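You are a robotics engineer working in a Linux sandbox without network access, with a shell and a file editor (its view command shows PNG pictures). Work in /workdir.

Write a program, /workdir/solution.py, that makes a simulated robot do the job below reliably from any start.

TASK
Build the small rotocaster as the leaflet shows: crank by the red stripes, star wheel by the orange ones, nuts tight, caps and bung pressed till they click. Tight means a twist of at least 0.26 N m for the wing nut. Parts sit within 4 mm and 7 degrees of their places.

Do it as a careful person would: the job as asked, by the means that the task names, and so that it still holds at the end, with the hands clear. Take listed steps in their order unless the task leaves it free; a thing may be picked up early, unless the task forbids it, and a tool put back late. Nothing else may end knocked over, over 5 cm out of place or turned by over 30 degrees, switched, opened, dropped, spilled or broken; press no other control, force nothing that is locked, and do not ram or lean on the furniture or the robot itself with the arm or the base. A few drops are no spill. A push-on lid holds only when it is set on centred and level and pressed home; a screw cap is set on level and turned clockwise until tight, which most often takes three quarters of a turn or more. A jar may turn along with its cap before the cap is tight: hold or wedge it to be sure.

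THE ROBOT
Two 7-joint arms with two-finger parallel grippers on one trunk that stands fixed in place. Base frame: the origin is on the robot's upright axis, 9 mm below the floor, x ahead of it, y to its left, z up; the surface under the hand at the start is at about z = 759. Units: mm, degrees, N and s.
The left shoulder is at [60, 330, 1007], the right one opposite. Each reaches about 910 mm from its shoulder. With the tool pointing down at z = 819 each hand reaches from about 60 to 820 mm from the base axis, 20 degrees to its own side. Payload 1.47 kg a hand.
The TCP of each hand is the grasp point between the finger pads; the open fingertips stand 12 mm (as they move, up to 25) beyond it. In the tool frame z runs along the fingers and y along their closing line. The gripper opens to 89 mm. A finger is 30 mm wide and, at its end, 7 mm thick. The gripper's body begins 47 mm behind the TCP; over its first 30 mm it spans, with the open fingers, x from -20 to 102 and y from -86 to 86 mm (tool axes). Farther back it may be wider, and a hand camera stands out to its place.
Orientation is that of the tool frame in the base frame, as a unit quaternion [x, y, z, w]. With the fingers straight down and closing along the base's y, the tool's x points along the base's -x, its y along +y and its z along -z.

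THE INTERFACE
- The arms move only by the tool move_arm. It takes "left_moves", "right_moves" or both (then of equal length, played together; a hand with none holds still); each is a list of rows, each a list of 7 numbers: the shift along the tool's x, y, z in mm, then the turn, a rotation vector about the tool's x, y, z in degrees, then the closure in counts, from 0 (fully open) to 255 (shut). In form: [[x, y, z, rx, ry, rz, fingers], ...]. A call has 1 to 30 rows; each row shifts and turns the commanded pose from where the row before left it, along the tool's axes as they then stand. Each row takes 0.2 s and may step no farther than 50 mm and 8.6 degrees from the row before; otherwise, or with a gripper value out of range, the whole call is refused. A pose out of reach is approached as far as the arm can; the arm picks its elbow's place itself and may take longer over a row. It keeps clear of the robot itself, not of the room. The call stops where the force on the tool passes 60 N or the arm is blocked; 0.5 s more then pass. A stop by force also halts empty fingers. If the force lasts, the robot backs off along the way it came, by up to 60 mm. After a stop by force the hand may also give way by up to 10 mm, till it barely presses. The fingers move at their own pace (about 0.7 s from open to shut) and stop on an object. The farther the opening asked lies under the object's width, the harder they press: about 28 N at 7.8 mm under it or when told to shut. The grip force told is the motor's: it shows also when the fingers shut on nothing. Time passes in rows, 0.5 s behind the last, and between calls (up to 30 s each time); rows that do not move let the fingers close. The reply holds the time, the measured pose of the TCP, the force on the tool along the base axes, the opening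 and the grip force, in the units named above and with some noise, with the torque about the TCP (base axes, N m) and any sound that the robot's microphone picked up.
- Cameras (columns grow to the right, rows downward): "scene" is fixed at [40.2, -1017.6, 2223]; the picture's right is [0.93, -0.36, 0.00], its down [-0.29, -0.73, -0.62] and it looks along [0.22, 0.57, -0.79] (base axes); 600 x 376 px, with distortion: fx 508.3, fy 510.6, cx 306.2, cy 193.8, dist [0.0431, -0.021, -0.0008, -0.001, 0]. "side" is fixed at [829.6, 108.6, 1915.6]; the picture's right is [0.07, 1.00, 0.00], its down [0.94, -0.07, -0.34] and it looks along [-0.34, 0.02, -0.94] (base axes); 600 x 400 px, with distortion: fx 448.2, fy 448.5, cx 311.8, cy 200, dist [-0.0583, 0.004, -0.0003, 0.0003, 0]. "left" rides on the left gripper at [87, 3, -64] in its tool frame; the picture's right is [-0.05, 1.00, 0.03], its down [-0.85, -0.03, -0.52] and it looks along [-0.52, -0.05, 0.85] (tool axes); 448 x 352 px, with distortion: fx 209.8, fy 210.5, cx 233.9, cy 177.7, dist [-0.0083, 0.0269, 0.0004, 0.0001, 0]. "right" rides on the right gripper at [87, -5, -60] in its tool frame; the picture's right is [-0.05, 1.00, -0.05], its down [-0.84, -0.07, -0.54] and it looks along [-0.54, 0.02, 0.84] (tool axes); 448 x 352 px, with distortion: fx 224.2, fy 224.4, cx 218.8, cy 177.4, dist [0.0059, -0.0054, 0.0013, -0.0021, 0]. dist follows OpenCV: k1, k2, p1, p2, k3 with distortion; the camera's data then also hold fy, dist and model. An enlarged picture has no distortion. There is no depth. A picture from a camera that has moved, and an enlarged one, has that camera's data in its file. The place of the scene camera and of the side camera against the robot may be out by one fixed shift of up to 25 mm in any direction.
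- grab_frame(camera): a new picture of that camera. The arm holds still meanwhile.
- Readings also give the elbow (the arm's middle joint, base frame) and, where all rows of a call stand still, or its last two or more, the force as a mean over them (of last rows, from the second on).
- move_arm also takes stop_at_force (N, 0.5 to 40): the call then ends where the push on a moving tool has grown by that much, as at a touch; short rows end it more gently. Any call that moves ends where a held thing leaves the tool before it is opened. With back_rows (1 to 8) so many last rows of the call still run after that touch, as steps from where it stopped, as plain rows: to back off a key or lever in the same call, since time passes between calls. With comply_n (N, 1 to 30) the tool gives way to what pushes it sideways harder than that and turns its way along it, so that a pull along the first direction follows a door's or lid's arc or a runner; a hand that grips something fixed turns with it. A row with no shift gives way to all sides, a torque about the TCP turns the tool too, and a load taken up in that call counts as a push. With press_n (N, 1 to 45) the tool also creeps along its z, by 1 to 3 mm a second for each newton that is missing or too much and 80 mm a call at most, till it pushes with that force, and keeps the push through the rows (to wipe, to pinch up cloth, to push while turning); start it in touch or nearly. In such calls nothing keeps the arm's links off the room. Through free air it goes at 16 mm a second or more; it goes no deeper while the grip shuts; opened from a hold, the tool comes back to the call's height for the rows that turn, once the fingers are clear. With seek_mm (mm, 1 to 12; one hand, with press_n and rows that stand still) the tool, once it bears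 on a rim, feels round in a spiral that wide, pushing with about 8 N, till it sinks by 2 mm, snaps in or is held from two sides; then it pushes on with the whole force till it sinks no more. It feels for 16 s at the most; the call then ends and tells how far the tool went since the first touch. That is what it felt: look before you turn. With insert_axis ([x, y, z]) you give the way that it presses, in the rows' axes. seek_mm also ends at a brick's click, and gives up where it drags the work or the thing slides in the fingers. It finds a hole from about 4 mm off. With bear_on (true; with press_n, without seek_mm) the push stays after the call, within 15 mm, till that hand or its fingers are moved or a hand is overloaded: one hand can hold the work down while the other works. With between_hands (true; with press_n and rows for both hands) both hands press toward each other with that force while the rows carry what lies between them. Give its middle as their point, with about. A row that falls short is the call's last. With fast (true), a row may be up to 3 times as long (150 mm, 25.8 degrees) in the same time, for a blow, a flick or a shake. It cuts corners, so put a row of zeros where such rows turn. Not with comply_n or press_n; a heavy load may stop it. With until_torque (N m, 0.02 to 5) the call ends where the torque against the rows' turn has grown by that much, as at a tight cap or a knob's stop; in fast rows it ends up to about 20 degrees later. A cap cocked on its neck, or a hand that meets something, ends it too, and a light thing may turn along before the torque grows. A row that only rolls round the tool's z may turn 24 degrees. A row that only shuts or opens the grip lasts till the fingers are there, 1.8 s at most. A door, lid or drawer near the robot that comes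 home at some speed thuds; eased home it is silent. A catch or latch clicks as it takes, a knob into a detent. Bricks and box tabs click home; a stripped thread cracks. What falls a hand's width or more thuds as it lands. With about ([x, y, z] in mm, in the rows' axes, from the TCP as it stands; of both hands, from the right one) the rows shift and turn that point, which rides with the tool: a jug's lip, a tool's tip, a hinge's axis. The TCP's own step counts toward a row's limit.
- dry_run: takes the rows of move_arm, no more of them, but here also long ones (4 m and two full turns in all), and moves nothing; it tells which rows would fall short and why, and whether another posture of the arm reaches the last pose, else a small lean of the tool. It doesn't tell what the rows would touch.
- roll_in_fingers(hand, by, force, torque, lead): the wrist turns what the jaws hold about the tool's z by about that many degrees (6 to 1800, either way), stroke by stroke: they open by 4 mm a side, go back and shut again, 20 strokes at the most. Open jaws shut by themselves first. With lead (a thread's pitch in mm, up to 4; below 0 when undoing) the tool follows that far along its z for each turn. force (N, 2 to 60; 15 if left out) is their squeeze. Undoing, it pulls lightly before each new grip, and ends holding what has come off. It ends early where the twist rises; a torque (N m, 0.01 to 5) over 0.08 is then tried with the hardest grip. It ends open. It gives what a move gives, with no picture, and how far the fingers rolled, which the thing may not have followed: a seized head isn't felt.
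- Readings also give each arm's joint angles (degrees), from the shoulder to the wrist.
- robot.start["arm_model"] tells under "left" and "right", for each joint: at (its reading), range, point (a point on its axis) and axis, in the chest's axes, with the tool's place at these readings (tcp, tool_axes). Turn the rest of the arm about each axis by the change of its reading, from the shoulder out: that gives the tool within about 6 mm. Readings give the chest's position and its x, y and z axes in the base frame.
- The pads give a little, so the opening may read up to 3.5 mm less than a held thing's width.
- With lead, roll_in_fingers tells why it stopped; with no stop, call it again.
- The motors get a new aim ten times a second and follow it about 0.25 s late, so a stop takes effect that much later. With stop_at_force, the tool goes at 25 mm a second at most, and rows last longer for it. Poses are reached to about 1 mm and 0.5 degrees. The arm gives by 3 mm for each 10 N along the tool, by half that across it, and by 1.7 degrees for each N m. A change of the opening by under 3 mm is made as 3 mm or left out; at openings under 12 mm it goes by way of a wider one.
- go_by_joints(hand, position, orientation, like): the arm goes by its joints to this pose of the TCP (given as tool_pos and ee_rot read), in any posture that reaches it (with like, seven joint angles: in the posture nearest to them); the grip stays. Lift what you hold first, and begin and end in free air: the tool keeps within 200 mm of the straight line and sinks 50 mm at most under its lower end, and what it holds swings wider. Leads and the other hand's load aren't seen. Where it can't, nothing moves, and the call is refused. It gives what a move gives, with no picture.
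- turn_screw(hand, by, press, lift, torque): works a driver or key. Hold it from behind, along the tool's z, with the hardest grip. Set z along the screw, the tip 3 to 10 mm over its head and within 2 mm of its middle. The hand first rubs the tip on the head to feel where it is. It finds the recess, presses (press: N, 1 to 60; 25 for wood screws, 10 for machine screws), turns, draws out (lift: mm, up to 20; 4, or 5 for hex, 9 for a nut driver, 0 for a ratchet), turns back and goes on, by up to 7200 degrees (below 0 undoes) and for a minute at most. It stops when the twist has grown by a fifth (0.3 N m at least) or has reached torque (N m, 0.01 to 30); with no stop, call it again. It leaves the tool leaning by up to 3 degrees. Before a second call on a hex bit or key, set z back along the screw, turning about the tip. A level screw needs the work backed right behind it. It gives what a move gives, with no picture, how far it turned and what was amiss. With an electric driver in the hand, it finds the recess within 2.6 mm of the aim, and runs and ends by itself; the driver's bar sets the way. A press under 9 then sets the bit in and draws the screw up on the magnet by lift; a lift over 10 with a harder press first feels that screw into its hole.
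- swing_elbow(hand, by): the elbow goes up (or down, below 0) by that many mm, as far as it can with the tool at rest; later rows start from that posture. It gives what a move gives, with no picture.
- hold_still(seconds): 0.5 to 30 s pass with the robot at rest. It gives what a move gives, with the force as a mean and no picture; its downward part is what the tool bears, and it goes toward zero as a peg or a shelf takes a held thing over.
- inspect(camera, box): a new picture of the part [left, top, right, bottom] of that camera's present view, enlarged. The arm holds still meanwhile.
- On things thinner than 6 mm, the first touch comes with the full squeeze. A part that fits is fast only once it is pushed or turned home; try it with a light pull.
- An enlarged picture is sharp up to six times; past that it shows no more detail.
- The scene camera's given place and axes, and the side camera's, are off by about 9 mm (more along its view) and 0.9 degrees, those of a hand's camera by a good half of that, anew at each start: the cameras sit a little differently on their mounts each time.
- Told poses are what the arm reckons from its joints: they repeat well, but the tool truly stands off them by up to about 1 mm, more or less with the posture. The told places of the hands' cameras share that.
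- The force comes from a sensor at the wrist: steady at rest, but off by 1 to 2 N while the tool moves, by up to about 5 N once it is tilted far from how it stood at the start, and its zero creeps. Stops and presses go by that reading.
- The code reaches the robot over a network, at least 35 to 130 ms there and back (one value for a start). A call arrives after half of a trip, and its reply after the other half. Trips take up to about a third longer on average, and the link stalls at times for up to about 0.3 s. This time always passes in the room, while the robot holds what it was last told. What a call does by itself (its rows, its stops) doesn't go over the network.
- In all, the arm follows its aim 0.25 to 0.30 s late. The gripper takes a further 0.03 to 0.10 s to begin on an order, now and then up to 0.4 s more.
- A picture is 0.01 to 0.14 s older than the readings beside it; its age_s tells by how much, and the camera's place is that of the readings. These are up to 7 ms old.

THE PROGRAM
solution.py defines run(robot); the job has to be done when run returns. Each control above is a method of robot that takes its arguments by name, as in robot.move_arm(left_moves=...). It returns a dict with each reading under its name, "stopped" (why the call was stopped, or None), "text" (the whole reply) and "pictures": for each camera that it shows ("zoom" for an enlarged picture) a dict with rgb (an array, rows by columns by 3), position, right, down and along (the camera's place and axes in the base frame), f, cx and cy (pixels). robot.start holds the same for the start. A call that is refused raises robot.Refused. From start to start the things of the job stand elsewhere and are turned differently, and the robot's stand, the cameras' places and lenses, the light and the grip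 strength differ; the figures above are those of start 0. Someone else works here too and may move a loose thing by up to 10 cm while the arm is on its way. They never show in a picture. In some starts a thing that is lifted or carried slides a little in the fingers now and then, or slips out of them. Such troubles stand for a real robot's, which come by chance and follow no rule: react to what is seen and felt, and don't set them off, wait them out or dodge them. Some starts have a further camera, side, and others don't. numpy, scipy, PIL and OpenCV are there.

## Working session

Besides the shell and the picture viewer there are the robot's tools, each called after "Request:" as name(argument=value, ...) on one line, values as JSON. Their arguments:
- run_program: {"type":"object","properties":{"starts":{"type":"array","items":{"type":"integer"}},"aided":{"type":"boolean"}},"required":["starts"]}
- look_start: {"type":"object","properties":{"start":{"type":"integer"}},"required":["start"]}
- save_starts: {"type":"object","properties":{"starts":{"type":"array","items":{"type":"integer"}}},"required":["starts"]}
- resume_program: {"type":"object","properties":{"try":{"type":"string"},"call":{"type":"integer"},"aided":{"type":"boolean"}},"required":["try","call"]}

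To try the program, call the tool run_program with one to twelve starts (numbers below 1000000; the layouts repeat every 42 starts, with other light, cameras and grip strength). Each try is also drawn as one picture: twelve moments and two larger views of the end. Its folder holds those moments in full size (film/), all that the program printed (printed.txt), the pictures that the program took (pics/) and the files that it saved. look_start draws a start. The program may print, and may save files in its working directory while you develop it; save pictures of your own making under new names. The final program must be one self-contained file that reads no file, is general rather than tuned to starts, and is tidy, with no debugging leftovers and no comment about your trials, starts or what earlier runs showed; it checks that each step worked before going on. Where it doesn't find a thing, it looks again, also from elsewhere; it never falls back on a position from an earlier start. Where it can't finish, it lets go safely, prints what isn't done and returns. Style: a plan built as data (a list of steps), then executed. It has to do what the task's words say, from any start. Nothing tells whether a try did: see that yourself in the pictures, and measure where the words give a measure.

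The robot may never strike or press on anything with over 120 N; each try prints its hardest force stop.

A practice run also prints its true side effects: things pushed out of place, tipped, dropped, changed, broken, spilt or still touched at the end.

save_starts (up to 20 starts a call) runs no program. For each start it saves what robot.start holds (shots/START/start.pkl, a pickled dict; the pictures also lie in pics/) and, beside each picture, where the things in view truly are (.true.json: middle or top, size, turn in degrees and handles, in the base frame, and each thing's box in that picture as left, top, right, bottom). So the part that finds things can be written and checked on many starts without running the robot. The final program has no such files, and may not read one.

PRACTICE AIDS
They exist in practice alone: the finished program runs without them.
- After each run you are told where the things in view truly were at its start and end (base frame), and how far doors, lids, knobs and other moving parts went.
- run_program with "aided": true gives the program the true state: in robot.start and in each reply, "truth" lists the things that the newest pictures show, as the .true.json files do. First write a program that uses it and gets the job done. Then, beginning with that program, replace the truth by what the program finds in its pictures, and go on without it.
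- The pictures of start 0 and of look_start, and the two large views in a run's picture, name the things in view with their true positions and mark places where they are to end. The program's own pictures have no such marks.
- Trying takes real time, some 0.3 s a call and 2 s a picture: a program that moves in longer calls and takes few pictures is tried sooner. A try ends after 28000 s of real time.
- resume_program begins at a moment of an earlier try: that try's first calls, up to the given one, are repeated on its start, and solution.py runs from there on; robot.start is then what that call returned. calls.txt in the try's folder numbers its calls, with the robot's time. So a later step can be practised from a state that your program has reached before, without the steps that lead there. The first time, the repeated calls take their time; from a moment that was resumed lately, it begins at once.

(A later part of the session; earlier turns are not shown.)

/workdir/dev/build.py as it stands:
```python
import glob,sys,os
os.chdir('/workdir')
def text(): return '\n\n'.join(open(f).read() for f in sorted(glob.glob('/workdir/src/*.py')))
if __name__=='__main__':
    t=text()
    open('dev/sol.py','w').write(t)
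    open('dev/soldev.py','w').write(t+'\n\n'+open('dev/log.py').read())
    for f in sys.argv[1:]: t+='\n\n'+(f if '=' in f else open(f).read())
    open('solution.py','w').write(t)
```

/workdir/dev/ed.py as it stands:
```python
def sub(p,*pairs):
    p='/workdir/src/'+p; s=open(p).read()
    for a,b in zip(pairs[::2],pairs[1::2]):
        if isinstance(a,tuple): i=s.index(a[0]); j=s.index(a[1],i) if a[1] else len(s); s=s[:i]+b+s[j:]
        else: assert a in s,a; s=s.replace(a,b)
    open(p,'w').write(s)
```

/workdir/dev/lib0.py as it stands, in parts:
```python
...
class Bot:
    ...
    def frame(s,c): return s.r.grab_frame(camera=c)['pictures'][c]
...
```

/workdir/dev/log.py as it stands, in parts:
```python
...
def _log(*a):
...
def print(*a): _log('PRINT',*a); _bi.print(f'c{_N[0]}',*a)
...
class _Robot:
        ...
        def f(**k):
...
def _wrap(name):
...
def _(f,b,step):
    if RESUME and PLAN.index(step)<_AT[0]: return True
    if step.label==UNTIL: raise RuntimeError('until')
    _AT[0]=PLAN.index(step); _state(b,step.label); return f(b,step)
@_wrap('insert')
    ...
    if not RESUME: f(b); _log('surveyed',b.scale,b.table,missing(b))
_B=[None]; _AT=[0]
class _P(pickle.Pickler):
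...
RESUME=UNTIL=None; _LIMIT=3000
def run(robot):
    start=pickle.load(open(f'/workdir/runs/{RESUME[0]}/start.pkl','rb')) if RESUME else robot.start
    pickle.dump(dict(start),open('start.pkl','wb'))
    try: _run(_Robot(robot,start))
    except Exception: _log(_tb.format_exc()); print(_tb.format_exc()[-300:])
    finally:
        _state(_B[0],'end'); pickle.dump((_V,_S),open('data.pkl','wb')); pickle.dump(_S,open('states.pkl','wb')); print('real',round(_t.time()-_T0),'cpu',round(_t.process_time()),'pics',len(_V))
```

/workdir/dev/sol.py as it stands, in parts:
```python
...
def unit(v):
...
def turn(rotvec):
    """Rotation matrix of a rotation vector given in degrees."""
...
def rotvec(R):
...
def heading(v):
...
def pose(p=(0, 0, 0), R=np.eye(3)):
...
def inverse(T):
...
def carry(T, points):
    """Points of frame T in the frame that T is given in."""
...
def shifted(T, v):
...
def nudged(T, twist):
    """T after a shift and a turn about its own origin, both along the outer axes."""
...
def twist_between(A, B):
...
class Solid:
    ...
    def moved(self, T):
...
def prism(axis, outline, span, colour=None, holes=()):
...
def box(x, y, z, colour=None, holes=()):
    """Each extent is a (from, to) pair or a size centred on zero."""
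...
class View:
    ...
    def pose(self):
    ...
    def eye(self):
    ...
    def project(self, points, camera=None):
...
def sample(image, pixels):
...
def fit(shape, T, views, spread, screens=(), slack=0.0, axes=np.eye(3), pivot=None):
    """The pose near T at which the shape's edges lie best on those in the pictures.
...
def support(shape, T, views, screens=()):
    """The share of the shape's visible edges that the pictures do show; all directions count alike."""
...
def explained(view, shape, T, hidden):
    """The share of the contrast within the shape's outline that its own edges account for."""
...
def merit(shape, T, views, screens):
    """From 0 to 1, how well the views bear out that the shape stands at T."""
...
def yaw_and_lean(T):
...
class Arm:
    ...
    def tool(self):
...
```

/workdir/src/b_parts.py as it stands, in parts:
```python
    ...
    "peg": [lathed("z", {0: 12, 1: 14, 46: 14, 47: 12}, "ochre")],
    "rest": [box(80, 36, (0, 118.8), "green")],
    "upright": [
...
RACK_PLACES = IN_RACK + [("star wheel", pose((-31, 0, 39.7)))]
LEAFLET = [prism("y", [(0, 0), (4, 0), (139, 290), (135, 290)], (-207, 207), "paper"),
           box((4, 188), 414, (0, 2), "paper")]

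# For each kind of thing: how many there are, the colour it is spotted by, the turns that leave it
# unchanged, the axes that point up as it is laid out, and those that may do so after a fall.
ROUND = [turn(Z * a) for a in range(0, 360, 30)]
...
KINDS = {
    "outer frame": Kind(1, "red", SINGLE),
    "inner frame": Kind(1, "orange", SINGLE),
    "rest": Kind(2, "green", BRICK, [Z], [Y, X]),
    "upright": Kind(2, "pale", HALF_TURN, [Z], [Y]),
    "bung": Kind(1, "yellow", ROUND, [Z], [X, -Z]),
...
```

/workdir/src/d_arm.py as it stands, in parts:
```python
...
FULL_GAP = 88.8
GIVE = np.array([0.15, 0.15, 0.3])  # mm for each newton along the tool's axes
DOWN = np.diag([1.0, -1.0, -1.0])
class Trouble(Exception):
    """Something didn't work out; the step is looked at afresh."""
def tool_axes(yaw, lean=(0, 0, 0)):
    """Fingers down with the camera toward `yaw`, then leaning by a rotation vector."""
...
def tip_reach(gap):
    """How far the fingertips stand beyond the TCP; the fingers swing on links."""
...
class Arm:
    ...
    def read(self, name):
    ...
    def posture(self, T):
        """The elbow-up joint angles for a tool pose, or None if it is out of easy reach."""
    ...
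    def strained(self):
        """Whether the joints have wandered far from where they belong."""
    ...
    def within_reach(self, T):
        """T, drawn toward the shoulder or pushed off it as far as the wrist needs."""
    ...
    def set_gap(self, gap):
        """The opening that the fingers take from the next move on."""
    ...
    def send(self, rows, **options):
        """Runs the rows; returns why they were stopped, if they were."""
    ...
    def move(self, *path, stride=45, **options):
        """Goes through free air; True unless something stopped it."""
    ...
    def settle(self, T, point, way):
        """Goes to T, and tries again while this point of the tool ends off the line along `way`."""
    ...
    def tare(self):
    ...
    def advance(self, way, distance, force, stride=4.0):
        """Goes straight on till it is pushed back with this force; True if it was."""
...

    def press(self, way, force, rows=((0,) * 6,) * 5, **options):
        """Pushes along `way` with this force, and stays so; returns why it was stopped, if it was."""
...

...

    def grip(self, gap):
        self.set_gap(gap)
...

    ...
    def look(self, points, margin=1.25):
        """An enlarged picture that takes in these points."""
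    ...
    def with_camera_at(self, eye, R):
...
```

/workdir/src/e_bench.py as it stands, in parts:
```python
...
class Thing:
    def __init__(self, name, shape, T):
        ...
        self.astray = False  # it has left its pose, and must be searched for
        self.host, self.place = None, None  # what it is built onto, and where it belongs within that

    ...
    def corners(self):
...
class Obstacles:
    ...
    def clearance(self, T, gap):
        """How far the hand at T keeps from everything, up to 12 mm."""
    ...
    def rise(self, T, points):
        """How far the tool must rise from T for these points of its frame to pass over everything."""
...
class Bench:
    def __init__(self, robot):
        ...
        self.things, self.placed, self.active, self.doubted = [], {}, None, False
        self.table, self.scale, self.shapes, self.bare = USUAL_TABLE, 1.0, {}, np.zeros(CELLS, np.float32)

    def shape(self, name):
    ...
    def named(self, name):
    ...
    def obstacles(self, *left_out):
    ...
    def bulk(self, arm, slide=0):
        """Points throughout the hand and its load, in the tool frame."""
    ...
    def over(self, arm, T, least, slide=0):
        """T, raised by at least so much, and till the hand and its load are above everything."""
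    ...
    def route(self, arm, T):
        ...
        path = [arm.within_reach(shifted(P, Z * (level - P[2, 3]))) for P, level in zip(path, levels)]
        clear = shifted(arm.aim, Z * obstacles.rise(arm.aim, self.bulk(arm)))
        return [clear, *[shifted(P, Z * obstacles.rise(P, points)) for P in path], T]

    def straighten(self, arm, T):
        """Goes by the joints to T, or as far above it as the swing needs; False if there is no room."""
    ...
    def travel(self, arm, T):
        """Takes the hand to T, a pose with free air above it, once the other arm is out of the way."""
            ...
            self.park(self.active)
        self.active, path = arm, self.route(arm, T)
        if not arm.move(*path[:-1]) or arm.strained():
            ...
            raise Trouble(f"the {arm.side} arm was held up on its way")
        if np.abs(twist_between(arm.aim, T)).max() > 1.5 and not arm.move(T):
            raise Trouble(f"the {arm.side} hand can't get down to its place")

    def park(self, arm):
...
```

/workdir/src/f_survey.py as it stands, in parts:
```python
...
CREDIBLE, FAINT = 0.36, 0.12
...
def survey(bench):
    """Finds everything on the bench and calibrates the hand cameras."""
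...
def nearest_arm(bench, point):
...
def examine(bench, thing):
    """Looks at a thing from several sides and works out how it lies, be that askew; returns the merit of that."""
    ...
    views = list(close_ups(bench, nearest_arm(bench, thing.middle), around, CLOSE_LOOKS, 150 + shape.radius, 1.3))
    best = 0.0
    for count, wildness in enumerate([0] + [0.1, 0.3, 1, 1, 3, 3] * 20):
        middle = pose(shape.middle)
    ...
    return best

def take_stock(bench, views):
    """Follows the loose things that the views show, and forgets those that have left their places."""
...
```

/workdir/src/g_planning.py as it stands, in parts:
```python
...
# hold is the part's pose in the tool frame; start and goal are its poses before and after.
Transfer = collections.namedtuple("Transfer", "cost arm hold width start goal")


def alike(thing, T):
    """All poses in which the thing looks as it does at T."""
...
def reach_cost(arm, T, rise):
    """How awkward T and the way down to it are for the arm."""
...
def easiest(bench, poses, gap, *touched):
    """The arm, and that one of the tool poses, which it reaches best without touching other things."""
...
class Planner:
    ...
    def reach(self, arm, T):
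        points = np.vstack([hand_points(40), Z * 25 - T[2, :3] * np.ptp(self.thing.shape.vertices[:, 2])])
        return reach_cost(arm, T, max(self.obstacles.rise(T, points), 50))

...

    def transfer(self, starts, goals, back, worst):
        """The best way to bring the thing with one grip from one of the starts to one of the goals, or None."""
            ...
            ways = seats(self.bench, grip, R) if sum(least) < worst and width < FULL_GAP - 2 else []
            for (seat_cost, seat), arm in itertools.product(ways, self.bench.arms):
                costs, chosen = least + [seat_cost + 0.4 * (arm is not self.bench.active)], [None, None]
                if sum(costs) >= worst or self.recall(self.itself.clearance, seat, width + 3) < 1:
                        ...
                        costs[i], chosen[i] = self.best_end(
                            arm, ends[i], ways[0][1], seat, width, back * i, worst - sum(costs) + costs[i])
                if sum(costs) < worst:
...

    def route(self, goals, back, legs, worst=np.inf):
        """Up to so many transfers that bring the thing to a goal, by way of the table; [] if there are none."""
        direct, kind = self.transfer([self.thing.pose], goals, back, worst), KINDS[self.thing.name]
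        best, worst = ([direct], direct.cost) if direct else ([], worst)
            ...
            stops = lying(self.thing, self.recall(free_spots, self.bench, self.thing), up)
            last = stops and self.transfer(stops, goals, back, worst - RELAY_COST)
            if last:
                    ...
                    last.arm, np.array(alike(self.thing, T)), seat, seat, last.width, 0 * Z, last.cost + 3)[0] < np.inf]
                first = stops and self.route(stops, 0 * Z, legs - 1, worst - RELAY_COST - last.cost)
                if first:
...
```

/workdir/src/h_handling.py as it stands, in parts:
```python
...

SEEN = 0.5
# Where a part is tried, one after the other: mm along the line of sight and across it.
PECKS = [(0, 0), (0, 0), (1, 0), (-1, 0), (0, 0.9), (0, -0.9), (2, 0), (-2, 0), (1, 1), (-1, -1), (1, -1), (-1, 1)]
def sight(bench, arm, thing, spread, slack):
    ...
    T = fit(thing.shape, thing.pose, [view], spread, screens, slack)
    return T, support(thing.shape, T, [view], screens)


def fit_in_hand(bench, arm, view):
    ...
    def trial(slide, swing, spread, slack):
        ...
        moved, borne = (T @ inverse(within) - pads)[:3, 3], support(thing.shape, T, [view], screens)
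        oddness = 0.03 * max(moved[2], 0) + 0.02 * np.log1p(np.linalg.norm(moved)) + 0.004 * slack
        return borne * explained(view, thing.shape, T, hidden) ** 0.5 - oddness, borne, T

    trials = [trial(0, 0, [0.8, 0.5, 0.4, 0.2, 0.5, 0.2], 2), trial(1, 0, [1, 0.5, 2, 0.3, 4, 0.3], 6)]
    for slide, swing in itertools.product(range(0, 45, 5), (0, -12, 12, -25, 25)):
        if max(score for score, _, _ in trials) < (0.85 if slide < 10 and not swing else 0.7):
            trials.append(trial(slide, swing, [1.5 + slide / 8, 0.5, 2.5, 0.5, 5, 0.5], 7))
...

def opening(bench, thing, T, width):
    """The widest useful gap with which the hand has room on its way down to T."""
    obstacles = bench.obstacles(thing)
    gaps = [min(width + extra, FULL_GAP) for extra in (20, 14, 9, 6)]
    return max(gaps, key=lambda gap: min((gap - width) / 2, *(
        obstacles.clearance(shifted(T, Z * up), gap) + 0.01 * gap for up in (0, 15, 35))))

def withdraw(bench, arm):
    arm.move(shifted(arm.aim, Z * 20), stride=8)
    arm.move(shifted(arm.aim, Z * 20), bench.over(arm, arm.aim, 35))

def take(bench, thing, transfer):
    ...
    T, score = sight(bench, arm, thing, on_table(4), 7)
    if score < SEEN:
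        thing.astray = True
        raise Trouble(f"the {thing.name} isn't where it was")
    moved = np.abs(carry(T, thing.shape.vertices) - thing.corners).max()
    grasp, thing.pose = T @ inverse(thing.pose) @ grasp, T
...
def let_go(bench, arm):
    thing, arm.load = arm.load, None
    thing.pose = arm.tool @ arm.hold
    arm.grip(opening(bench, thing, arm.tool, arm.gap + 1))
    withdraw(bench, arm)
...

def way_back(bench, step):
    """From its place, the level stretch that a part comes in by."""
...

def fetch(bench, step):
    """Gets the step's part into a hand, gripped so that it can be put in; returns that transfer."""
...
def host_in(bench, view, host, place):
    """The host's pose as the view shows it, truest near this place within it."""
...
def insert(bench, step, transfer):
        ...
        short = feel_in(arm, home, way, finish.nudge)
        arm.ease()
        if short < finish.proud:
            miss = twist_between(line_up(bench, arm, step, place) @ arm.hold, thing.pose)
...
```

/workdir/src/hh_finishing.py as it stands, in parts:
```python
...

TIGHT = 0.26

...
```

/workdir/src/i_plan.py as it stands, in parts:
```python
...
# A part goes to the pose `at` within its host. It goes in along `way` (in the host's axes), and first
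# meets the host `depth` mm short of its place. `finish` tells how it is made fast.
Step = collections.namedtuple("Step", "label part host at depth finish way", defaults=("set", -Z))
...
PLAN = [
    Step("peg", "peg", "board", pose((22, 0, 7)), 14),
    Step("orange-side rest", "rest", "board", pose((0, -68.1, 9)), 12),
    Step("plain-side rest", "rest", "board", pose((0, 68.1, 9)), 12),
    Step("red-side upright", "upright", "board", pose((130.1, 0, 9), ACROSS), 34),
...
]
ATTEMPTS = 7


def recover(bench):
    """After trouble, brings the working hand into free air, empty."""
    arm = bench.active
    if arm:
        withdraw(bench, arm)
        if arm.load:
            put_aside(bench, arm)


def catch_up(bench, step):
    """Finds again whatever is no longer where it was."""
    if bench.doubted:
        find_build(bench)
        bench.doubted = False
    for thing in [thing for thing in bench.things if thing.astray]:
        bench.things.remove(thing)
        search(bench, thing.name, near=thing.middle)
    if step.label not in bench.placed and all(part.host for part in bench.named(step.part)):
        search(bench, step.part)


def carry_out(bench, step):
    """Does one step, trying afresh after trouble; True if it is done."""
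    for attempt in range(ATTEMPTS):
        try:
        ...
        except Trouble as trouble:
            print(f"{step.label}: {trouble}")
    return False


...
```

```bash
cd /workdir/dev && cat > tmp.py <<'E'
from ed import sub
sub('b_parts.py','box(80, 36, (0, 118.8), "green")','box(79.6, 35.6, (0, 118.6), "green")',
('LEAFLET = [','\n# For each kind'),'''LEAFLET = [prism("y", [(0, 0), (4, 0), (139, 290), (135, 290)], (-207, 207), "paper"),
           box((4, 188), 414, (0, 2), "paper")]
# The leaflet's drawing of the finished job from above: x runs to its right, y up the page.
TOP_VIEW = pose((22, -134, 47), np.column_stack([-Y, unit([135, 0, 290]), unit([-290, 0, 135])]))
''')
sub('d_arm.py',"GIVE = np.array([0.15, 0.15, 0.3])  # mm for each newton along the tool's axes","GIVE = 0.5  # mm that the arm yields for each newton",
('    def press(self','    def grip(self'),'''    def press(self, way, force, path=(), rest=5, **options):
        """Pushes along `way` with this force, all along the path; returns why it was stopped, if it was."""
        rows = self.rows(path, 3) + [[0] * 6] * rest
        stopped = self.send(rows, press_n=float(np.clip(force - self.idle_force @ way, 1, 45)),
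                            insert_axis=(way @ self.aim[:3, :3]).tolist(), **options)
        aim = path[-1] if path else self.aim
        self.aim = self.tool if stopped else shifted(aim, way * (((self.tool - aim)[:3, 3] - GIVE * self.force) @ way))
        self.doubt = 9.0
        return stopped

    def yielded(self, way):
        """The commanded pose, moved so as to take most of the sideways strain off the hand."""
        return shifted(self.aim, 0.25 * (self.force - way * (self.force @ way)))

    def ease(self, way):
        """Stops pushing."""
        self.press(way, 1, rest=4 + int(np.linalg.norm(self.force) / 6))
        self.move(self.tool, stride=3)

    def room_to_roll(self):
        """How many degrees the wrist may still roll anticlockwise (below 0) and clockwise."""
        return np.array([-158, 158]) + self.outward * self.read("joint angles")[6]

''')
sub('e_bench.py','''        self.host, self.place = None''','''        self.examined = False  # its pose was worked out from several sides
        self.host, self.place = None''',
'''        self.table, self.scale, self.shapes, self.bare''','''        self.mishaps = []  # the tool poses at which something went wrong
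        self.table, self.scale, self.shapes, self.bare''',
'''        clear = shifted(arm.aim, Z * obstacles.rise(arm.aim, self.bulk(arm)))
        return [clear, *[shifted(P, Z * obstacles.rise(P, points)) for P in path], T]''','''        return [self.over(arm, arm.aim, 0), *[shifted(P, Z * obstacles.rise(P, points)) for P in path], T]''',
('        self.active, path = arm, self.route(arm, T)','        if np.abs(twist_between(arm.aim, T))'),'''        self.active = arm
        for _ in range(3):
            path = self.route(arm, T)
            if not arm.move(*path[:-1]) or arm.strained():
                self.straighten(arm, path[-2])
            if np.linalg.norm((arm.aim - path[-2])[:2, 3]) < 15:
                break
        else:
            raise Trouble(f"the {arm.side} arm was held up on its way")
''')
sub('f_survey.py',('    best = 0.0\n    for count, wildness','def take_stock'),'''    best, middle = 0.0, pose(shape.middle)
    tumbles = [(0, R) for R in sorted(Rotation.create_group("O").as_matrix(), key=np.trace, reverse=True)]
    shakes = [(wildness, np.eye(3)) for wildness in [0.1, 0.3, 1, 1, 3, 3] * 8]
    for count, (wildness, R) in enumerate(tumbles[:1] + (shakes + tumbles) * 2):
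        T = nudged(thing.pose @ middle, random.normal(0, np.repeat([6 * min(wildness, 1), 40 * wildness], 3)))
        T = T @ pose(R=R) @ inverse(middle)
        for slack in (10, 3):
            T = fit(shape, T, views, np.repeat([0.4, 25 / shape.radius], 3) * slack, screens, slack)
        score = merit(shape, T, views, screens) * (carry(T, shape.vertices)[:, 2].min() > bench.table - 3)
        if score > best:
            best, thing.pose = score, T
        if best < count / 480 or best > CREDIBLE and support(shape, thing.pose, views, screens) > 0.75:
            break
    thing.examined = True
    return best


def blue_spread(view, drawing):
    """How far the blue in the leaflet's view from above spreads across the page and up it, or None."""
    across, up = np.meshgrid(np.arange(-85, 85, 0.5), np.arange(-60, 60, 0.5))
    logs = np.log(sample(cv2.GaussianBlur(view.rgb, (0, 0), 1), view.project(
        carry(drawing, np.dstack([across, up, 0 * up])))) + 8)
    brightness, blueness = logs.mean(-1), logs[..., 2] - logs[..., 0]
    blueness -= np.median(blueness[brightness > np.percentile(brightness, 80)])
    brown = cv2.morphologyEx(np.uint8(blueness < -0.3), cv2.MORPH_CLOSE, np.ones((7, 7)))
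    for left, low, width, height, area in cv2.connectedComponentsWithStats(brown)[2][1:]:
        if 150 < width < 250 and 105 < height < 170 and area > 0.65 * width * height:
            inside = blueness[low + 6:low + height - 6, left + 6:left + width - 6]
            blue = np.argwhere(cv2.erode(np.uint8(inside > 0.3), np.ones((3, 3))))
            return blue.std(0)[::-1] if len(blue) > 60 else None
    return None


def read_leaflet(bench):
    """Which caps the leaflet shows on the uprights, and which on the outer frame."""
    leaflet = bench.named("leaflet")[0]
    drawing = leaflet.pose @ TOP_VIEW
    arms = sorted(bench.arms, key=lambda arm: arm is not nearest_arm(bench, drawing[:3, 3]))
    for (lean, aside), arm in itertools.product([(25, 0), (35, 25), (35, -25), (10, 0)], arms):
        R = turn(Z * (heading(leaflet.pose[:3, 0]) + aside)) @ tool_axes(arm.outward * 90, Y * -(lean + 15))
        T = bench.over(arm, arm.with_camera_at(drawing[:3, 3] - 400 * R @ unit([-0.3, 0, 1]), R), 0)
        if arm.posture(T) is not None:
            arm.set_gap(0)
            bench.travel(arm, T)
            spread = blue_spread(arm.look(carry(drawing, box(170, 120, 1).vertices), 1.05), drawing)
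            if spread is not None and spread.max() > max(3 * spread.min(), 30):
                return ("blue cap", "black cap") if spread[0] > spread[1] else ("black cap", "blue cap")
    raise Trouble("the leaflet can't be read")


''')
sub('g_planning.py',
'''Transfer = collections.namedtuple("Transfer", "cost arm hold width start goal")
''','''Transfer = collections.namedtuple("Transfer", "cost arm hold width start goal")
# The level stretch that a part comes in by, from its goal, and whether the tool must stand on its axis.
Arrival = collections.namedtuple("Arrival", "back coaxial", defaults=(0 * Z, False))
''',
'''        return reach_cost(arm, T, max(self.obstacles.rise(T, points), 50))''','''        mishaps = sum((np.abs(twist_between(T, U)) < [20, 20, 60, 10, 10, 10]).all() for U in self.bench.mishaps)
        return reach_cost(arm, T, max(self.obstacles.rise(T, points), 50)) + min(2 * mishaps ** 2, 18)''',
'def transfer(self, starts, goals, back, worst):','def transfer(self, starts, goals, arrival, worst):',
'''            for (seat_cost, seat), arm in itertools.product(ways, self.bench.arms):
''','''            if arrival.coaxial:
                ways = [(cost, seat) for cost, seat in ways if np.abs(seat[:2, 2:]).max() < 0.01]
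            for (seat_cost, seat), arm in itertools.product(ways, self.bench.arms):
''','width, back * i, worst','width, arrival.back * i, worst',
'def route(self, goals, back, legs','def route(self, goals, arrival, legs','goals, back, worst), KINDS','goals, arrival, worst), KINDS',
'(stops, goals, back, worst','(stops, goals, arrival, worst','self.route(stops, 0 * Z,','self.route(stops, Arrival(),')
sub('h_handling.py',
'SEEN = 0.5\n','SEEN, CLEARLY_SEEN = 0.5, 0.7\nLOOK_ALIKES = {"lower mould": "upper mould"}\n',
'''    return T, support(thing.shape, T, [view], screens)
''','''    score = support(thing.shape, T, [view], screens)
    for twin in bench.named(LOOK_ALIKES.get(thing.name)) if not thing.host else ():
        if support(twin.shape, T, [view], screens) > max(score, SEEN):
            T, twin.pose = twin.pose, T
            return T, CLEARLY_SEEN
    return T, max(score, 1.35 * merit(thing.shape, T, [view], screens))
''',
('        oddness = 0.03','\n\n    trials = [trial(0, 0'),'''        swung = np.linalg.norm(rotvec(T @ inverse(pads @ within)))
        oddness = 0.03 * (max(moved[2], 0) + np.log1p(np.linalg.norm(moved))) + 0.003 * swung + 0.004 * slack
        return borne ** 0.5 * explained(view, thing.shape, T, hidden) - oddness, borne, T''',
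'''    obstacles = bench.obstacles(thing)
    gaps = [min(width + extra, FULL_GAP) for extra in (20, 14, 9, 6)]
    return max(gaps, key=lambda gap: min((gap - width) / 2, *(
        obstacles.clearance(shifted(T, Z * up), gap) + 0.01 * gap for up in (0, 15, 35))))''','''    obstacles = bench.obstacles()
    gaps = [min(width + extra, FULL_GAP) for extra in (20, 14, 9, 6)]
    return max(gaps, key=lambda gap: min(obstacles.clearance(shifted(T, Z * up), gap) for up in (0, 15, 35)) + 0.01 * gap)''',
'def opening(bench, thing, T, width)','def opening(bench, T, width)','opening(bench, thing, ','opening(bench, ',
'''    arm.move(shifted(arm.aim, Z * 20), bench.over(arm, arm.aim, 35))''','''    arm.move(arm.within_reach(shifted(arm.aim, Z * 20)), bench.over(arm, arm.aim, 35))''',
('    if score < SEEN:\n        thing.astray = True','    moved = np.abs'),'''    if score < (SEEN if thing.examined else CLEARLY_SEEN):
        if score > 0.8 * SEEN and not thing.examined and examine(bench, thing) > CREDIBLE:
            return False
        thing.astray = True
        raise Trouble(f"the {thing.name} isn't where it was")
''',
'''    thing.pose = arm.tool @ arm.hold
    arm.grip(opening''','''    thing.pose, thing.examined = arm.tool @ arm.hold, False
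    arm.grip(opening''',
('def way_back','def fetch'),'''def arrival_for(bench, step):
    back = bench.placed[step.host].pose[:3, :3] @ step.way * [-1, -1, 0] * (step.depth + 8) * (step.way[2] == 0)
    return Arrival(back, step.finish == "screw")


''','way_back(bench, step)','arrival_for(bench, step)',
'''        arm.ease()
        if short < finish.proud''','''        arm.ease(way)
        if short < finish.proud''')
sub('hh_finishing.py',('TIGHT = 0.26',None),'''TIGHT, THREAD_PITCH = 0.26, 2.0


def offset_from_place(thing, host_pose, T):
    """How a thing at T is shifted and turned off its place; a round one may be turned about its axis."""
    miss = min((twist_between(host_pose @ thing.place, U) for U in alike(thing, T)), key=np.linalg.norm)
    if thing.name in ("wing nut", "bung", "peg"):
        miss[3:] = np.degrees(np.cross(Z, T[:3, 2]))
    return miss


def check(bench, step):
    """Looks from where the hand is whether the part sits in its place; returns how far short of it it is."""
    thing, host = bench.placed[step.label], bench.placed[step.host]
    view, screens = bench.active.look(thing.corners, 1.8), bench.screens(thing)
    spread = np.repeat([1.5, min(80 / thing.shape.radius, 2)], 3)
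    fits = [fit(thing.shape, T, [view], spread, screens, 5) for T in (host.pose @ thing.place, thing.pose)]
    borne = [support(thing.shape, T, [view], screens) for T in fits]
    thing.pose = fits[int(borne[1] > borne[0] + 0.15)]
    miss = offset_from_place(thing, host_in(bench, view, host, thing.place), thing.pose)
    if max(borne) < SEEN or np.linalg.norm(miss[:3]) > 4 or np.linalg.norm(miss[3:]) > 5:
        seen = examine(bench, thing) > CREDIBLE
        miss = offset_from_place(thing, host.pose, thing.pose)
        if not seen or np.linalg.norm(miss[:3]) > 5 or np.linalg.norm(miss[3:]) > 6.5:
            thing.host, thing.astray = None, not seen
            del bench.placed[step.label]
            raise Trouble(f"the {thing.name} doesn't sit in its place")
    play = np.array(step.play)
    thing.pose = host.pose @ shifted(thing.place, np.clip(miss[:3] @ host.pose[:3, :3], -play, play))
    return -miss[:3] @ host.pose[:3, :3] @ step.way


def release(bench, step):
    if bench.active.load:
        let_go(bench, bench.active)
        check(bench, step)


def press_home(bench, step):
    """Presses on the part with the shut fingers till it clicks."""
    clicked = bench.active.load and "snap" in bench.active.heard
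    release(bench, step)
    if clicked:
        return
    thing = bench.placed[step.label]
    top, poses = carry(thing.pose, Z * thing.shape.vertices[:, 2].max()), []
    for yaw, lean, axis in itertools.product(range(0, 360, 90), (0, -10, 10, -20, 20), (X, Y)):
        R = tool_axes(heading(thing.pose[:3, 0]) + yaw) @ turn(axis * lean)
        tip = [*-np.sign(R[2, :2].round(2)) * (14, 6), tip_reach(0)]
        poses.append(pose(top - R @ tip, R))
    arm, T = easiest(bench, poses, 0, thing)
    arm.set_gap(0)
    bench.travel(arm, bench.over(arm, T, 20))
    arm.grip(0)
    arm.settle(shifted(T, Z * 8), Z * 20, -Z)
    arm.tare()
    arm.heard = ""
    arm.advance(-Z, 13, 4, 1.5)
    for force in (12, 20, 28, 36, 45, 45):
        if "snap" not in arm.heard:
            arm.press(-Z, force, [arm.yielded(-Z)])
    arm.ease(-Z)
    arm.move(shifted(arm.aim, Z * 15), stride=5)
    arm.set_gap(60)
    withdraw(bench, arm)
    check(bench, step)
    if "snap" not in arm.heard:
        bench.placed.pop(step.label).host = None
        raise Trouble(f"the {thing.name} didn't click")


def push_home(bench, step):
    release(bench, step)


def twist(arm, centre, by, pace, force, **options):
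    """Turns the hand clockwise about the upright line through the centre; True if it was stopped."""
    while abs(by) > 0.5:
        count = min(int(np.ceil(abs(by) / pace)), 28)
        turns = np.linspace(0, np.clip(by, -pace * count, pace * count), count + 1)[1:]
        path = [pose(centre, turn(-Z * a)) @ shifted(arm.aim, -centre) for a in turns]
        if arm.press(-Z, force, path, 1, **options):
            return True
        by -= turns[-1]
    return False


def screw_down(bench, step):
    release(bench, step)


# How a part is made fast, how hard it is nudged into its place before, and how proud of that it may stand then.
Finish = collections.namedtuple("Finish", "action nudge proud")
FINISHES = {"set": Finish(release, 7, 2), "click": Finish(press_home, 6, 3.8),
            "push": Finish(push_home, 7, 2.5), "screw": Finish(screw_down, 4, 11)}
''')
sub('i_plan.py',('# meets the host','ATTEMPTS'),'''# meets the host `depth` mm short of its place. `finish` tells how it is made fast, and `play` how far
# it is free to shift in its place along the host's axes.
Step = collections.namedtuple("Step", "label part host at depth finish play way", defaults=("set", (0.5, 0.5, 0), -Z))
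ACROSS = turn(Z * 90)
ALONG_X, ALONG_Y = (3, 0.5, 0), (0.5, 3, 0)
''','''ATTEMPTS = 7

''','''ATTEMPTS = 7


def make_plan(upright_cap, frame_cap):
    return [
        Step("peg", "peg", "board", pose((22, 0, 7)), 14),
        Step("orange-side rest", "rest", "board", pose((0, -68.1, 9)), 12),
        Step("plain-side rest", "rest", "board", pose((0, 68.1, 9)), 12),
        Step("red-side upright", "upright", "board", pose((130.1, 0, 9), ACROSS), 34),
        Step("plain-side upright", "upright", "board", pose((-130.1, 0, 9), ACROSS), 34),
        Step("outer frame", "outer frame", "board", pose((0, 0, 127.8)), 12, "set", ALONG_X),
        Step("inner frame", "inner frame", "outer frame", pose(), 12, "set", ALONG_Y),
        Step("red-side upright's cap", upright_cap, "red-side upright", pose((0, 0, 134.5)), 7.5, "click", ALONG_Y),
        Step("plain-side upright's cap", upright_cap, "plain-side upright", pose((0, 0, 134.5)), 7.5, "click", ALONG_Y),
        Step("orange-side frame cap", frame_cap, "outer frame", pose((0, -78.1, 14.8)), 8, "click", ALONG_Y),
        Step("plain-side frame cap", frame_cap, "outer frame", pose((0, 78.1, 14.8)), 8, "click", ALONG_Y),
        Step("crank", "crank", "outer frame", pose((143, 0, 18)), 18, "push", ALONG_X, -X),
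        Step("star wheel", "star wheel", "inner frame", pose((0, -98, 18)), 18, "push", ALONG_Y, Y),
        Step("lower mould", "lower mould", "inner frame", pose((0, 0, 6)), 8),
        Step("upper mould", "upper mould", "lower mould", pose((0, 0, 21.8)), 6),
        Step("batten", "batten", "inner frame", pose((0, 0, 49.6)), 19),
        Step("first wing nut", "wing nut", "inner frame", pose((50.2, 0, 59.6)), 9, "screw"),
        Step("second wing nut", "wing nut", "inner frame", pose((-50.2, 0, 59.6)), 9, "screw"),
        Step("bung", "bung", "upper mould", pose((0, 0, 21.8)), 16, "click"),
    ]

''',('def run(robot)',None),'''def run(robot):
    bench, undone = Bench(robot), None
    try:
        survey(bench)
        undone = make_plan(*read_leaflet(bench))
        while undone and carry_out(bench, undone[0]):
            del undone[0]
    except Trouble as trouble:
        print(trouble)
    for _ in range(3):
        with contextlib.suppress(Trouble):
            if bench.active:
                recover(bench)
                bench.park(bench.active)
    if undone is None:
        print("Not done: nothing is built.")
    else:
        print("Not done: " + ", ".join(step.label for step in undone) if undone else "The rotocaster is built.")
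''','''            print(f"{step.label}: {trouble}")
''','''            print(f"{step.label}: {trouble}")
            bench.mishaps += [bench.active.tool] if bench.active else []
''')
s=open('log.py').read()
s=s.replace('''    if RESUME and PLAN.index(step)<_AT[0]: return True''','''    i=[s.label for s in make_plan('','')].index(step.label)
    if RESUME and i<_AT[0]: return True''').replace("_AT[0]=PLAN.index(step);","_AT[0]=i;")
s=s.replace("_B=[None]; _AT=[0]","""@_wrap('read_leaflet')
def _(f,b):
    if not RESUME:
        b.caps=f(b); _log('leaflet',b.caps)
        leaf=b.named('leaflet')[0]; v=b.active.look(leaf.corners[:8],1.05); _V[-1]['name']='leaflet'
    return b.caps
@_wrap('blue_spread')
def _(f,*a):
    r=f(*a); _log(' blue',r); return r
_B=[None]; _AT=[0]""")
open('log.py','w').write(s)
E
python3 tmp.py; cd ..; python3 dev/build.py dev/log.py "UNTIL='first wing nut'" "_LIMIT=1800"; python3 dev/tx.py 012_start4 l 475 478 joint,ee_rot 2>/dev/null | head; grep -n "left_joint angles\|left joints allow" runs/012_start4/texts.txt | tail -44 | head -8; cat dev/plan_all.py
```

```text
475 move 801.3 [22.5 0.9 -2.3 112.1 2.5 73.3 22.3] [0.998 0.026 -0.058 0.0]
476 move 803.2 [20.7 1.1 -1.1 111.9 2.7 73.2 -68.2] [0.725 -0.687 -0.04 0.043]
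477 move 805.1 [19.0 1.7 0.8 111.2 2.7 73.2 -158.0] [-0.026 0.998 -0.001 -0.059]
478 move 806.5 [19.0 1.7 0.9 111.4 2.7 73.2 -158.0] [-0.026 0.998 -0.001 -0.059]
2585:left_joint angles: [11.5, 3.0, 10.3, 118.2, 1.9, 65.1, -156.6]
2595:left joints allow a turn about the tool's z of: [10.0, -330.0]
2606:left_joint angles: [15.0, 3.2, 6.4, 118.2, 2.2, 65.2, 23.6]
2616:left joints allow a turn about the tool's z of: [190.0, -150.0]
2627:left_joint angles: [14.4, 3.1, 6.0, 118.1, 2.1, 65.3, 22.3]
2637:left joints allow a turn about the tool's z of: [190.0, -150.0]
2649:left_joint angles: [14.4, 3.1, 6.0, 118.2, 2.1, 65.3, 22.4]
2660:left joints allow a turn about the tool's z of: [190.0, -150.0]
from off import *
def truthbench(k):
    b=fakebench(k); tr=truth(k); bt=tr[0]; b.scale=bt['size'][0]/340; b.table=bt['foot_top_z'][0]
    for t in tr:
        sh=b.shape(t['name']); R=turn(Z*t['yaw'])@turn(X*90*(t['tilt']>45)); T=pose(np.array(t['centre'])-R@sh.middle,R)
        if t['name']=='board': T[2,3]=b.table
        elif t['foot_top_z'][0]<b.table+3: T[2,3]+=b.table-carry(T,sh.vertices)[:,2].min()
        b.add(t['name'],T)
    b.placed['board']=b.things[0]; u=sorted(b.named('upright'),key=lambda t:t.middle[1]); d=unit(u[1].middle-u[0].middle)
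    r=b.add('rack',pose([*(u[0].middle-30*b.scale*d)[:2],b.table],turn(Z*heading(d)))); b.add('bung',r.pose@b.sized(IN_RACK[2][1]))
    P=cell_points(0); b.bare=np.float32((P[...,0]>230)&(P[...,0]<1000)&(abs(P[...,1])<720))
    b.add('leaflet',pose([max(750,carry(b.things[0].pose,b.things[0].shape.vertices)[:,0].max()+40),b.things[0].middle[1]+60,b.table]))
    return b
if __name__=='__main__':
  for k in map(int,sys.argv[1:]):
    b=truthbench(k); o=[]; t0=time.time()
    for s in PLAN:
        host=b.placed[s.host]; goal=host.pose@b.sized(s.at); way=host.pose[:3,:3]@s.way; back=-way*(s.depth+10)*(abs(way[2])<.5)
        c=[t for t in b.named(s.part) if not t.host]
        if s.finish=='screw':
            o.append('N%.0f'%min(np.linalg.norm((goal[:3,3]-a.shoulder)[:2]) for a in b.arms)+'!'*all(a.posture(pose(goal[:3,3]+Z*70,tool_axes(0))) is None for a in b.arms))
        if not c: b.placed[s.label]=b.add(s.part,goal); b.placed[s.label].host=host; continue
        t1=time.time()
        for legs in (2,3):
            P=[(Planner(b,t).route([goal],back,legs),t) for t in c]; r,t=min(P,key=lambda x:route_cost(x[0]) )
            if r: break
        d=lambda p:f"{p.arm.side[0]}{p.cost:.0f}({ln(p,p.start)},{ln(p,p.goal)})".replace('(0,0)','')
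        ln=lambda p,T:round(angle((T@inverse(p.hold))[:3,2],-Z))
        if not r or route_cost(r)>7: o.append(f"{s.part[:3]}:"+('>'.join(map(d,r)) or 'NONE')+f'[{time.time()-t1:.0f}s]')
        t.pose,t.host=goal,host; b.placed[s.label]=t
    print(k,round(time.time()-t0),' '.join(o),flush=True)
```

```bash
cd /workdir/dev && cat > tmp.py <<'E'
from ed import sub
sub('hh_finishing.py',('def screw_down','# How a part is made fast'),'''def take_back(arm, centre, width):
    """Lets go of the wings, and takes them again half a turn back."""
    arm.move(arm.tool, stride=3)
    arm.grip(WINGS_FREE)
    here = pose([*centre[:2], arm.tool[2, 3]], tool_axes(yaw_and_lean(arm.tool)[0]))
    arm.move(here, *[here @ pose(R=turn(-Z * by)) for by in (90, 180)])
    arm.move(here @ pose(R=turn(-Z * 180)))
    arm.tare()
    arm.grip(0)
    if not width / 2 < arm.gap < width + 2:
        raise Trouble("the fingers missed the nut's wings")


def screw_down(bench, step):
    arm, nut = bench.active, bench.placed[step.label]
    centre, width, arm.load = (arm.tool @ arm.hold)[:3, 3], arm.gap, None
    bottom = arm.tool[2, 3] - centre[2] + (nut.host.pose @ nut.place)[2, 3]
    twist(arm, centre, arm.room_to_roll()[0], 8, 2)
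    for _ in range(16):
        print("left", arm.tool[2, 3] - bottom)
        pace = 8 if arm.tool[2, 3] - bottom > 2.5 else 3
        if twist(arm, centre, arm.room_to_roll()[1], pace, 4, until_torque=0.1):
            for _ in range(30):
                if abs(arm.read("moment")[2]) > 0.36:
                    break
                twist(arm, centre, 1.5, 0.5, 4)
            else:
                continue
            break
        take_back(arm, centre, width)
    arm.grip(WINGS_FREE)
    withdraw(bench, arm)


''','TIGHT, THREAD_PITCH = 0.26, 2.0','TIGHT, THREAD_PITCH, WINGS_FREE = 0.26, 2.0, 50')
E
python3 tmp.py; cd ..; python3 dev/build.py dev/log.py "_LIMIT=1800"
```

```text
(no output)
```

Request:
run_program(starts=[0,1,3])

```text
start 0: the program ran to its end; ended at 1618 s after 911 calls; force stops 0; side effects: none; picture: runs/018_start0/film.png
truly, at the start (base frame, mm): caster base board middle [487.0, 142.0, 779.0], turned -163.0 degrees; upright middle [715.0, -181.0, 833.0], turned 174.0 degrees; frame rest middle [454.0, 519.0, 815.0], turned 126.0 degrees; upright middle [709.0, -237.0, 833.0], turned 174.0 degrees; frame rest middle [395.0, 604.0, 815.0], turned -104.0 degrees; striker peg middle [780.0, -297.0, 781.0], turned -173.0 degrees; outer frame middle [644.0, 541.0, 772.0], turned 58.0 degrees; inner frame middle [340.0, 314.0, 791.0], turned -84.0 degrees; star wheel middle [648.0, -293.0, 779.0], turned 78.0 degrees; crank middle [611.0, -45.0, 768.0], turned 119.0 degrees; lower mould half middle [496.0, -390.0, 772.0], turned -109.0 degrees; upper mould half middle [368.0, -430.0, 770.0], turned 12.0 degrees; clamp batten middle [496.0, -263.0, 764.0], turned 114.0 degrees; blue bearing cap middle [560.0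, -330.0, 769.0], turned -82.0 degrees; blue bearing cap middle [602.0, -143.0, 766.0], turned 155.0 degrees; black bearing cap middle [647.0, -409.0, 766.0], turned -29.0 degrees
truly, at the end (base frame, mm): caster base board middle [487.0, 142.0, 779.0], turned -163.0 degrees; upright middle [606.0, 177.0, 865.0], turned -73.0 degrees; frame rest middle [469.0, 203.0, 823.0], turned -164.0 degrees; upright middle [370.0, 106.0, 834.0], turned -73.0 degrees; frame rest middle [505.0, 81.0, 823.0], turned 17.0 degrees; striker peg middle [467.0, 136.0, 788.0], turned 109.0 degrees; outer frame middle [475.0, 137.0, 906.0], turned -163.0 degrees; inner frame middle [477.0, 152.0, 924.0], turned -162.0 degrees; star wheel middle [458.0, 230.0, 897.0], turned -162.0 degrees; crank middle [327.0, 118.0, 885.0], turned -163.0 degrees; lower mould half middle [482.0, 142.0, 912.0], turned -162.0 degrees; upper mould half middle [477.0, 144.0, 929.0], turned 18.0 degrees; clamp batten middle [473.0, 145.0, 944.0], turned 18.0 degrees; blue bearing cap middle [369.0, 106.0, 902.0], turned 107.0 degrees; blue bearing cap middle [599.0, 175.0, 933.0], turned 106.0 degrees; black bearing cap middle [502.0, 72.0, 928.0], turned -165.0 degrees
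c210 plain-side upright: the upright can't be made out in the hand
c369 plain-side upright's cap: the fingers missed the blue cap
c374 plain-side upright's cap: the blue cap isn't where it was
c430 plain-side upright's cap: the blue cap isn't where it was
c701 star wheel: the star wheel doesn't sit in its place
c841 left 13.427476886976478
c848 first wing nut: the fingers missed the nut's wings
c851 left 48.432102857013206
c858 first wing nut: the fingers missed the nut's wings
c861 left 47.43011736133167
c868 first wing nut: the fingers missed the nut's wings
c871 left 51.83236546694252
c878 first wing nut: the fingers missed the nut's wings
c881 left 46.33517949058978
c888 first wing nut: the fingers missed the nut's wings
c891 left 45.33435101634177
c898 first wing nut: the fingers missed the nut's wings
c901 left 57.73151171161908
c908 first wing nut: the fingers missed the nut's wings
c911 Not done: first wing nut, second wing nut, bung
c911 real 1452 cpu 130 pics 173

start 1: the program ran to its end; ended at 275 s after 102 calls; force stops 0; side effects: none; picture: runs/018_start1/film.png
truly, at the start (base frame, mm): caster base board middle [493.0, 49.0, 780.0], turned -176.0 degrees; upright middle [761.0, -223.0, 842.0], turned 167.0 degrees; frame rest middle [283.0, 529.0, 821.0], turned -141.0 degrees; upright middle [747.0, -286.0, 842.0], turned 167.0 degrees; frame rest middle [384.0, 608.0, 821.0], turned 81.0 degrees; striker peg middle [276.0, -259.0, 782.0], turned -90.0 degrees; outer frame middle [629.0, 454.0, 772.0], turned -178.0 degrees; inner frame middle [355.0, 375.0, 794.0], turned 16.0 degrees; star wheel middle [733.0, -350.0, 800.0], turned 77.0 degrees; crank middle [433.0, -187.0, 767.0], turned -134.0 degrees; lower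 mould half middle [478.0, -514.0, 772.0], turned 158.0 degrees; upper mould half middle [659.0, -547.0, 769.0], turned 8.0 degrees; clamp batten middle [371.0, -364.0, 763.0], turned -169.0 degrees; black bearing cap middle [562.0, -234.0, 768.0], turned -59.0 degrees; black bearing cap middle [335.0, -277.0, 765.0], turned 166.0 degrees; blue bearing cap middle [627.0, -267.0, 765.0], turned -7.0 degrees
truly, at the end (base frame, mm): caster base board middle [493.0, 49.0, 780.0], turned -176.0 degrees; upright middle [761.0, -223.0, 842.0], turned 167.0 degrees; frame rest middle [283.0, 529.0, 821.0], turned -141.0 degrees; upright middle [747.0, -286.0, 842.0], turned 167.0 degrees; frame rest middle [384.0, 608.0, 821.0], turned 81.0 degrees; striker peg middle [276.0, -259.0, 782.0], turned -90.0 degrees; outer frame middle [629.0, 454.0, 772.0], turned -178.0 degrees; inner frame middle [355.0, 375.0, 794.0], turned 16.0 degrees; star wheel middle [733.0, -350.0, 800.0], turned 77.0 degrees; crank middle [433.0, -187.0, 767.0], turned -134.0 degrees; lower mould half middle [478.0, -514.0, 772.0], turned 158.0 degrees; upper mould half middle [659.0, -547.0, 769.0], turned 8.0 degrees; clamp batten middle [371.0, -364.0, 763.0], turned -169.0 degrees; black bearing cap middle [562.0, -234.0, 768.0], turned -59.0 degrees; black bearing cap middle [335.0, -277.0, 765.0], turned 166.0 degrees; blue bearing cap middle [627.0, -267.0, 765.0], turned -7.0 degrees
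c98 the leaflet can't be read
c102 Not done: nothing is built.
c102 real 203 cpu 45 pics 32

start 3: the program ran to its end; ended at 1196 s after 923 calls; force stops 0; side effects: none; picture: runs/018_start3/film.png
truly, at the start (base frame, mm): caster base board middle [459.0, 39.0, 764.0], turned -7.0 degrees; upright middle [691.0, -285.0, 818.0], turned 175.0 degrees; frame rest middle [305.0, 370.0, 799.0], turned -97.0 degrees; upright middle [685.0, -341.0, 818.0], turned 175.0 degrees; frame rest middle [455.0, 379.0, 799.0], turned 126.0 degrees; striker peg middle [536.0, -431.0, 766.0], turned 38.0 degrees; outer frame middle [700.0, 437.0, 757.0], turned 63.0 degrees; inner frame middle [464.0, 249.0, 776.0], turned 85.0 degrees; star wheel middle [771.0, -408.0, 764.0], turned 103.0 degrees; crank middle [489.0, -181.0, 752.0], turned 95.0 degrees; lower mould half middle [380.0, -652.0, 757.0], turned 37.0 degrees; upper mould half middle [721.0, -121.0, 754.0], turned -43.0 degrees; clamp batten middle [480.0, -285.0, 749.0], turned -98.0 degrees; black bearing cap middle [396.0, -306.0, 751.0], turned 133.0 degrees; black bearing cap middle [553.0, -369.0, 751.0], turned 22.0 degrees; blue bearing cap middle [605.0, -403.0, 753.0], turned -93.0 degrees
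truly, at the end (base frame, mm): caster base board middle [508.0, -13.0, 764.0], turned -6.0 degrees; upright middle [691.0, -285.0, 818.0], turned 175.0 degrees; frame rest middle [305.0, 370.0, 799.0], turned -97.0 degrees; upright middle [685.0, -341.0, 818.0], turned 175.0 degrees; frame rest middle [455.0, 379.0, 799.0], turned 126.0 degrees; striker peg middle [346.0, -189.0, 766.0], turned 2.0 degrees; outer frame middle [700.0, 437.0, 757.0], turned 63.0 degrees; inner frame middle [464.0, 249.0, 776.0], turned 85.0 degrees; star wheel middle [771.0, -408.0, 764.0], turned 103.0 degrees; crank middle [489.0, -181.0, 752.0], turned 95.0 degrees; lower mould half middle [380.0, -652.0, 757.0], turned 37.0 degrees; upper mould half middle [721.0, -121.0, 754.0], turned -43.0 degrees; clamp batten middle [480.0, -285.0, 749.0], turned -98.0 degrees; black bearing cap middle [396.0, -306.0, 751.0], turned 133.0 degrees; black bearing cap middle [553.0, -369.0, 751.0], turned 22.0 degrees; blue bearing cap middle [605.0, -403.0, 753.0], turned -93.0 degrees
c84 peg: the board isn't where it was
c230 peg: the peg won't go in
c372 peg: the peg won't go in
c505 peg: the peg won't go in
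c638 peg: the peg won't go in
c776 peg: the peg won't go in
c911 peg: the peg won't go in
c923 Not done: peg, orange-side rest, plain-side rest, red-side upright, plain-side upright, outer frame, inner frame, red-side upright's cap, plain-side upright's cap, orange-side frame cap, plain-side frame cap, crank, star wheel, lower mould, upper mould, batten, first wing nut, second wing nut, bung
c923 real 920 cpu 57 pics 131
```

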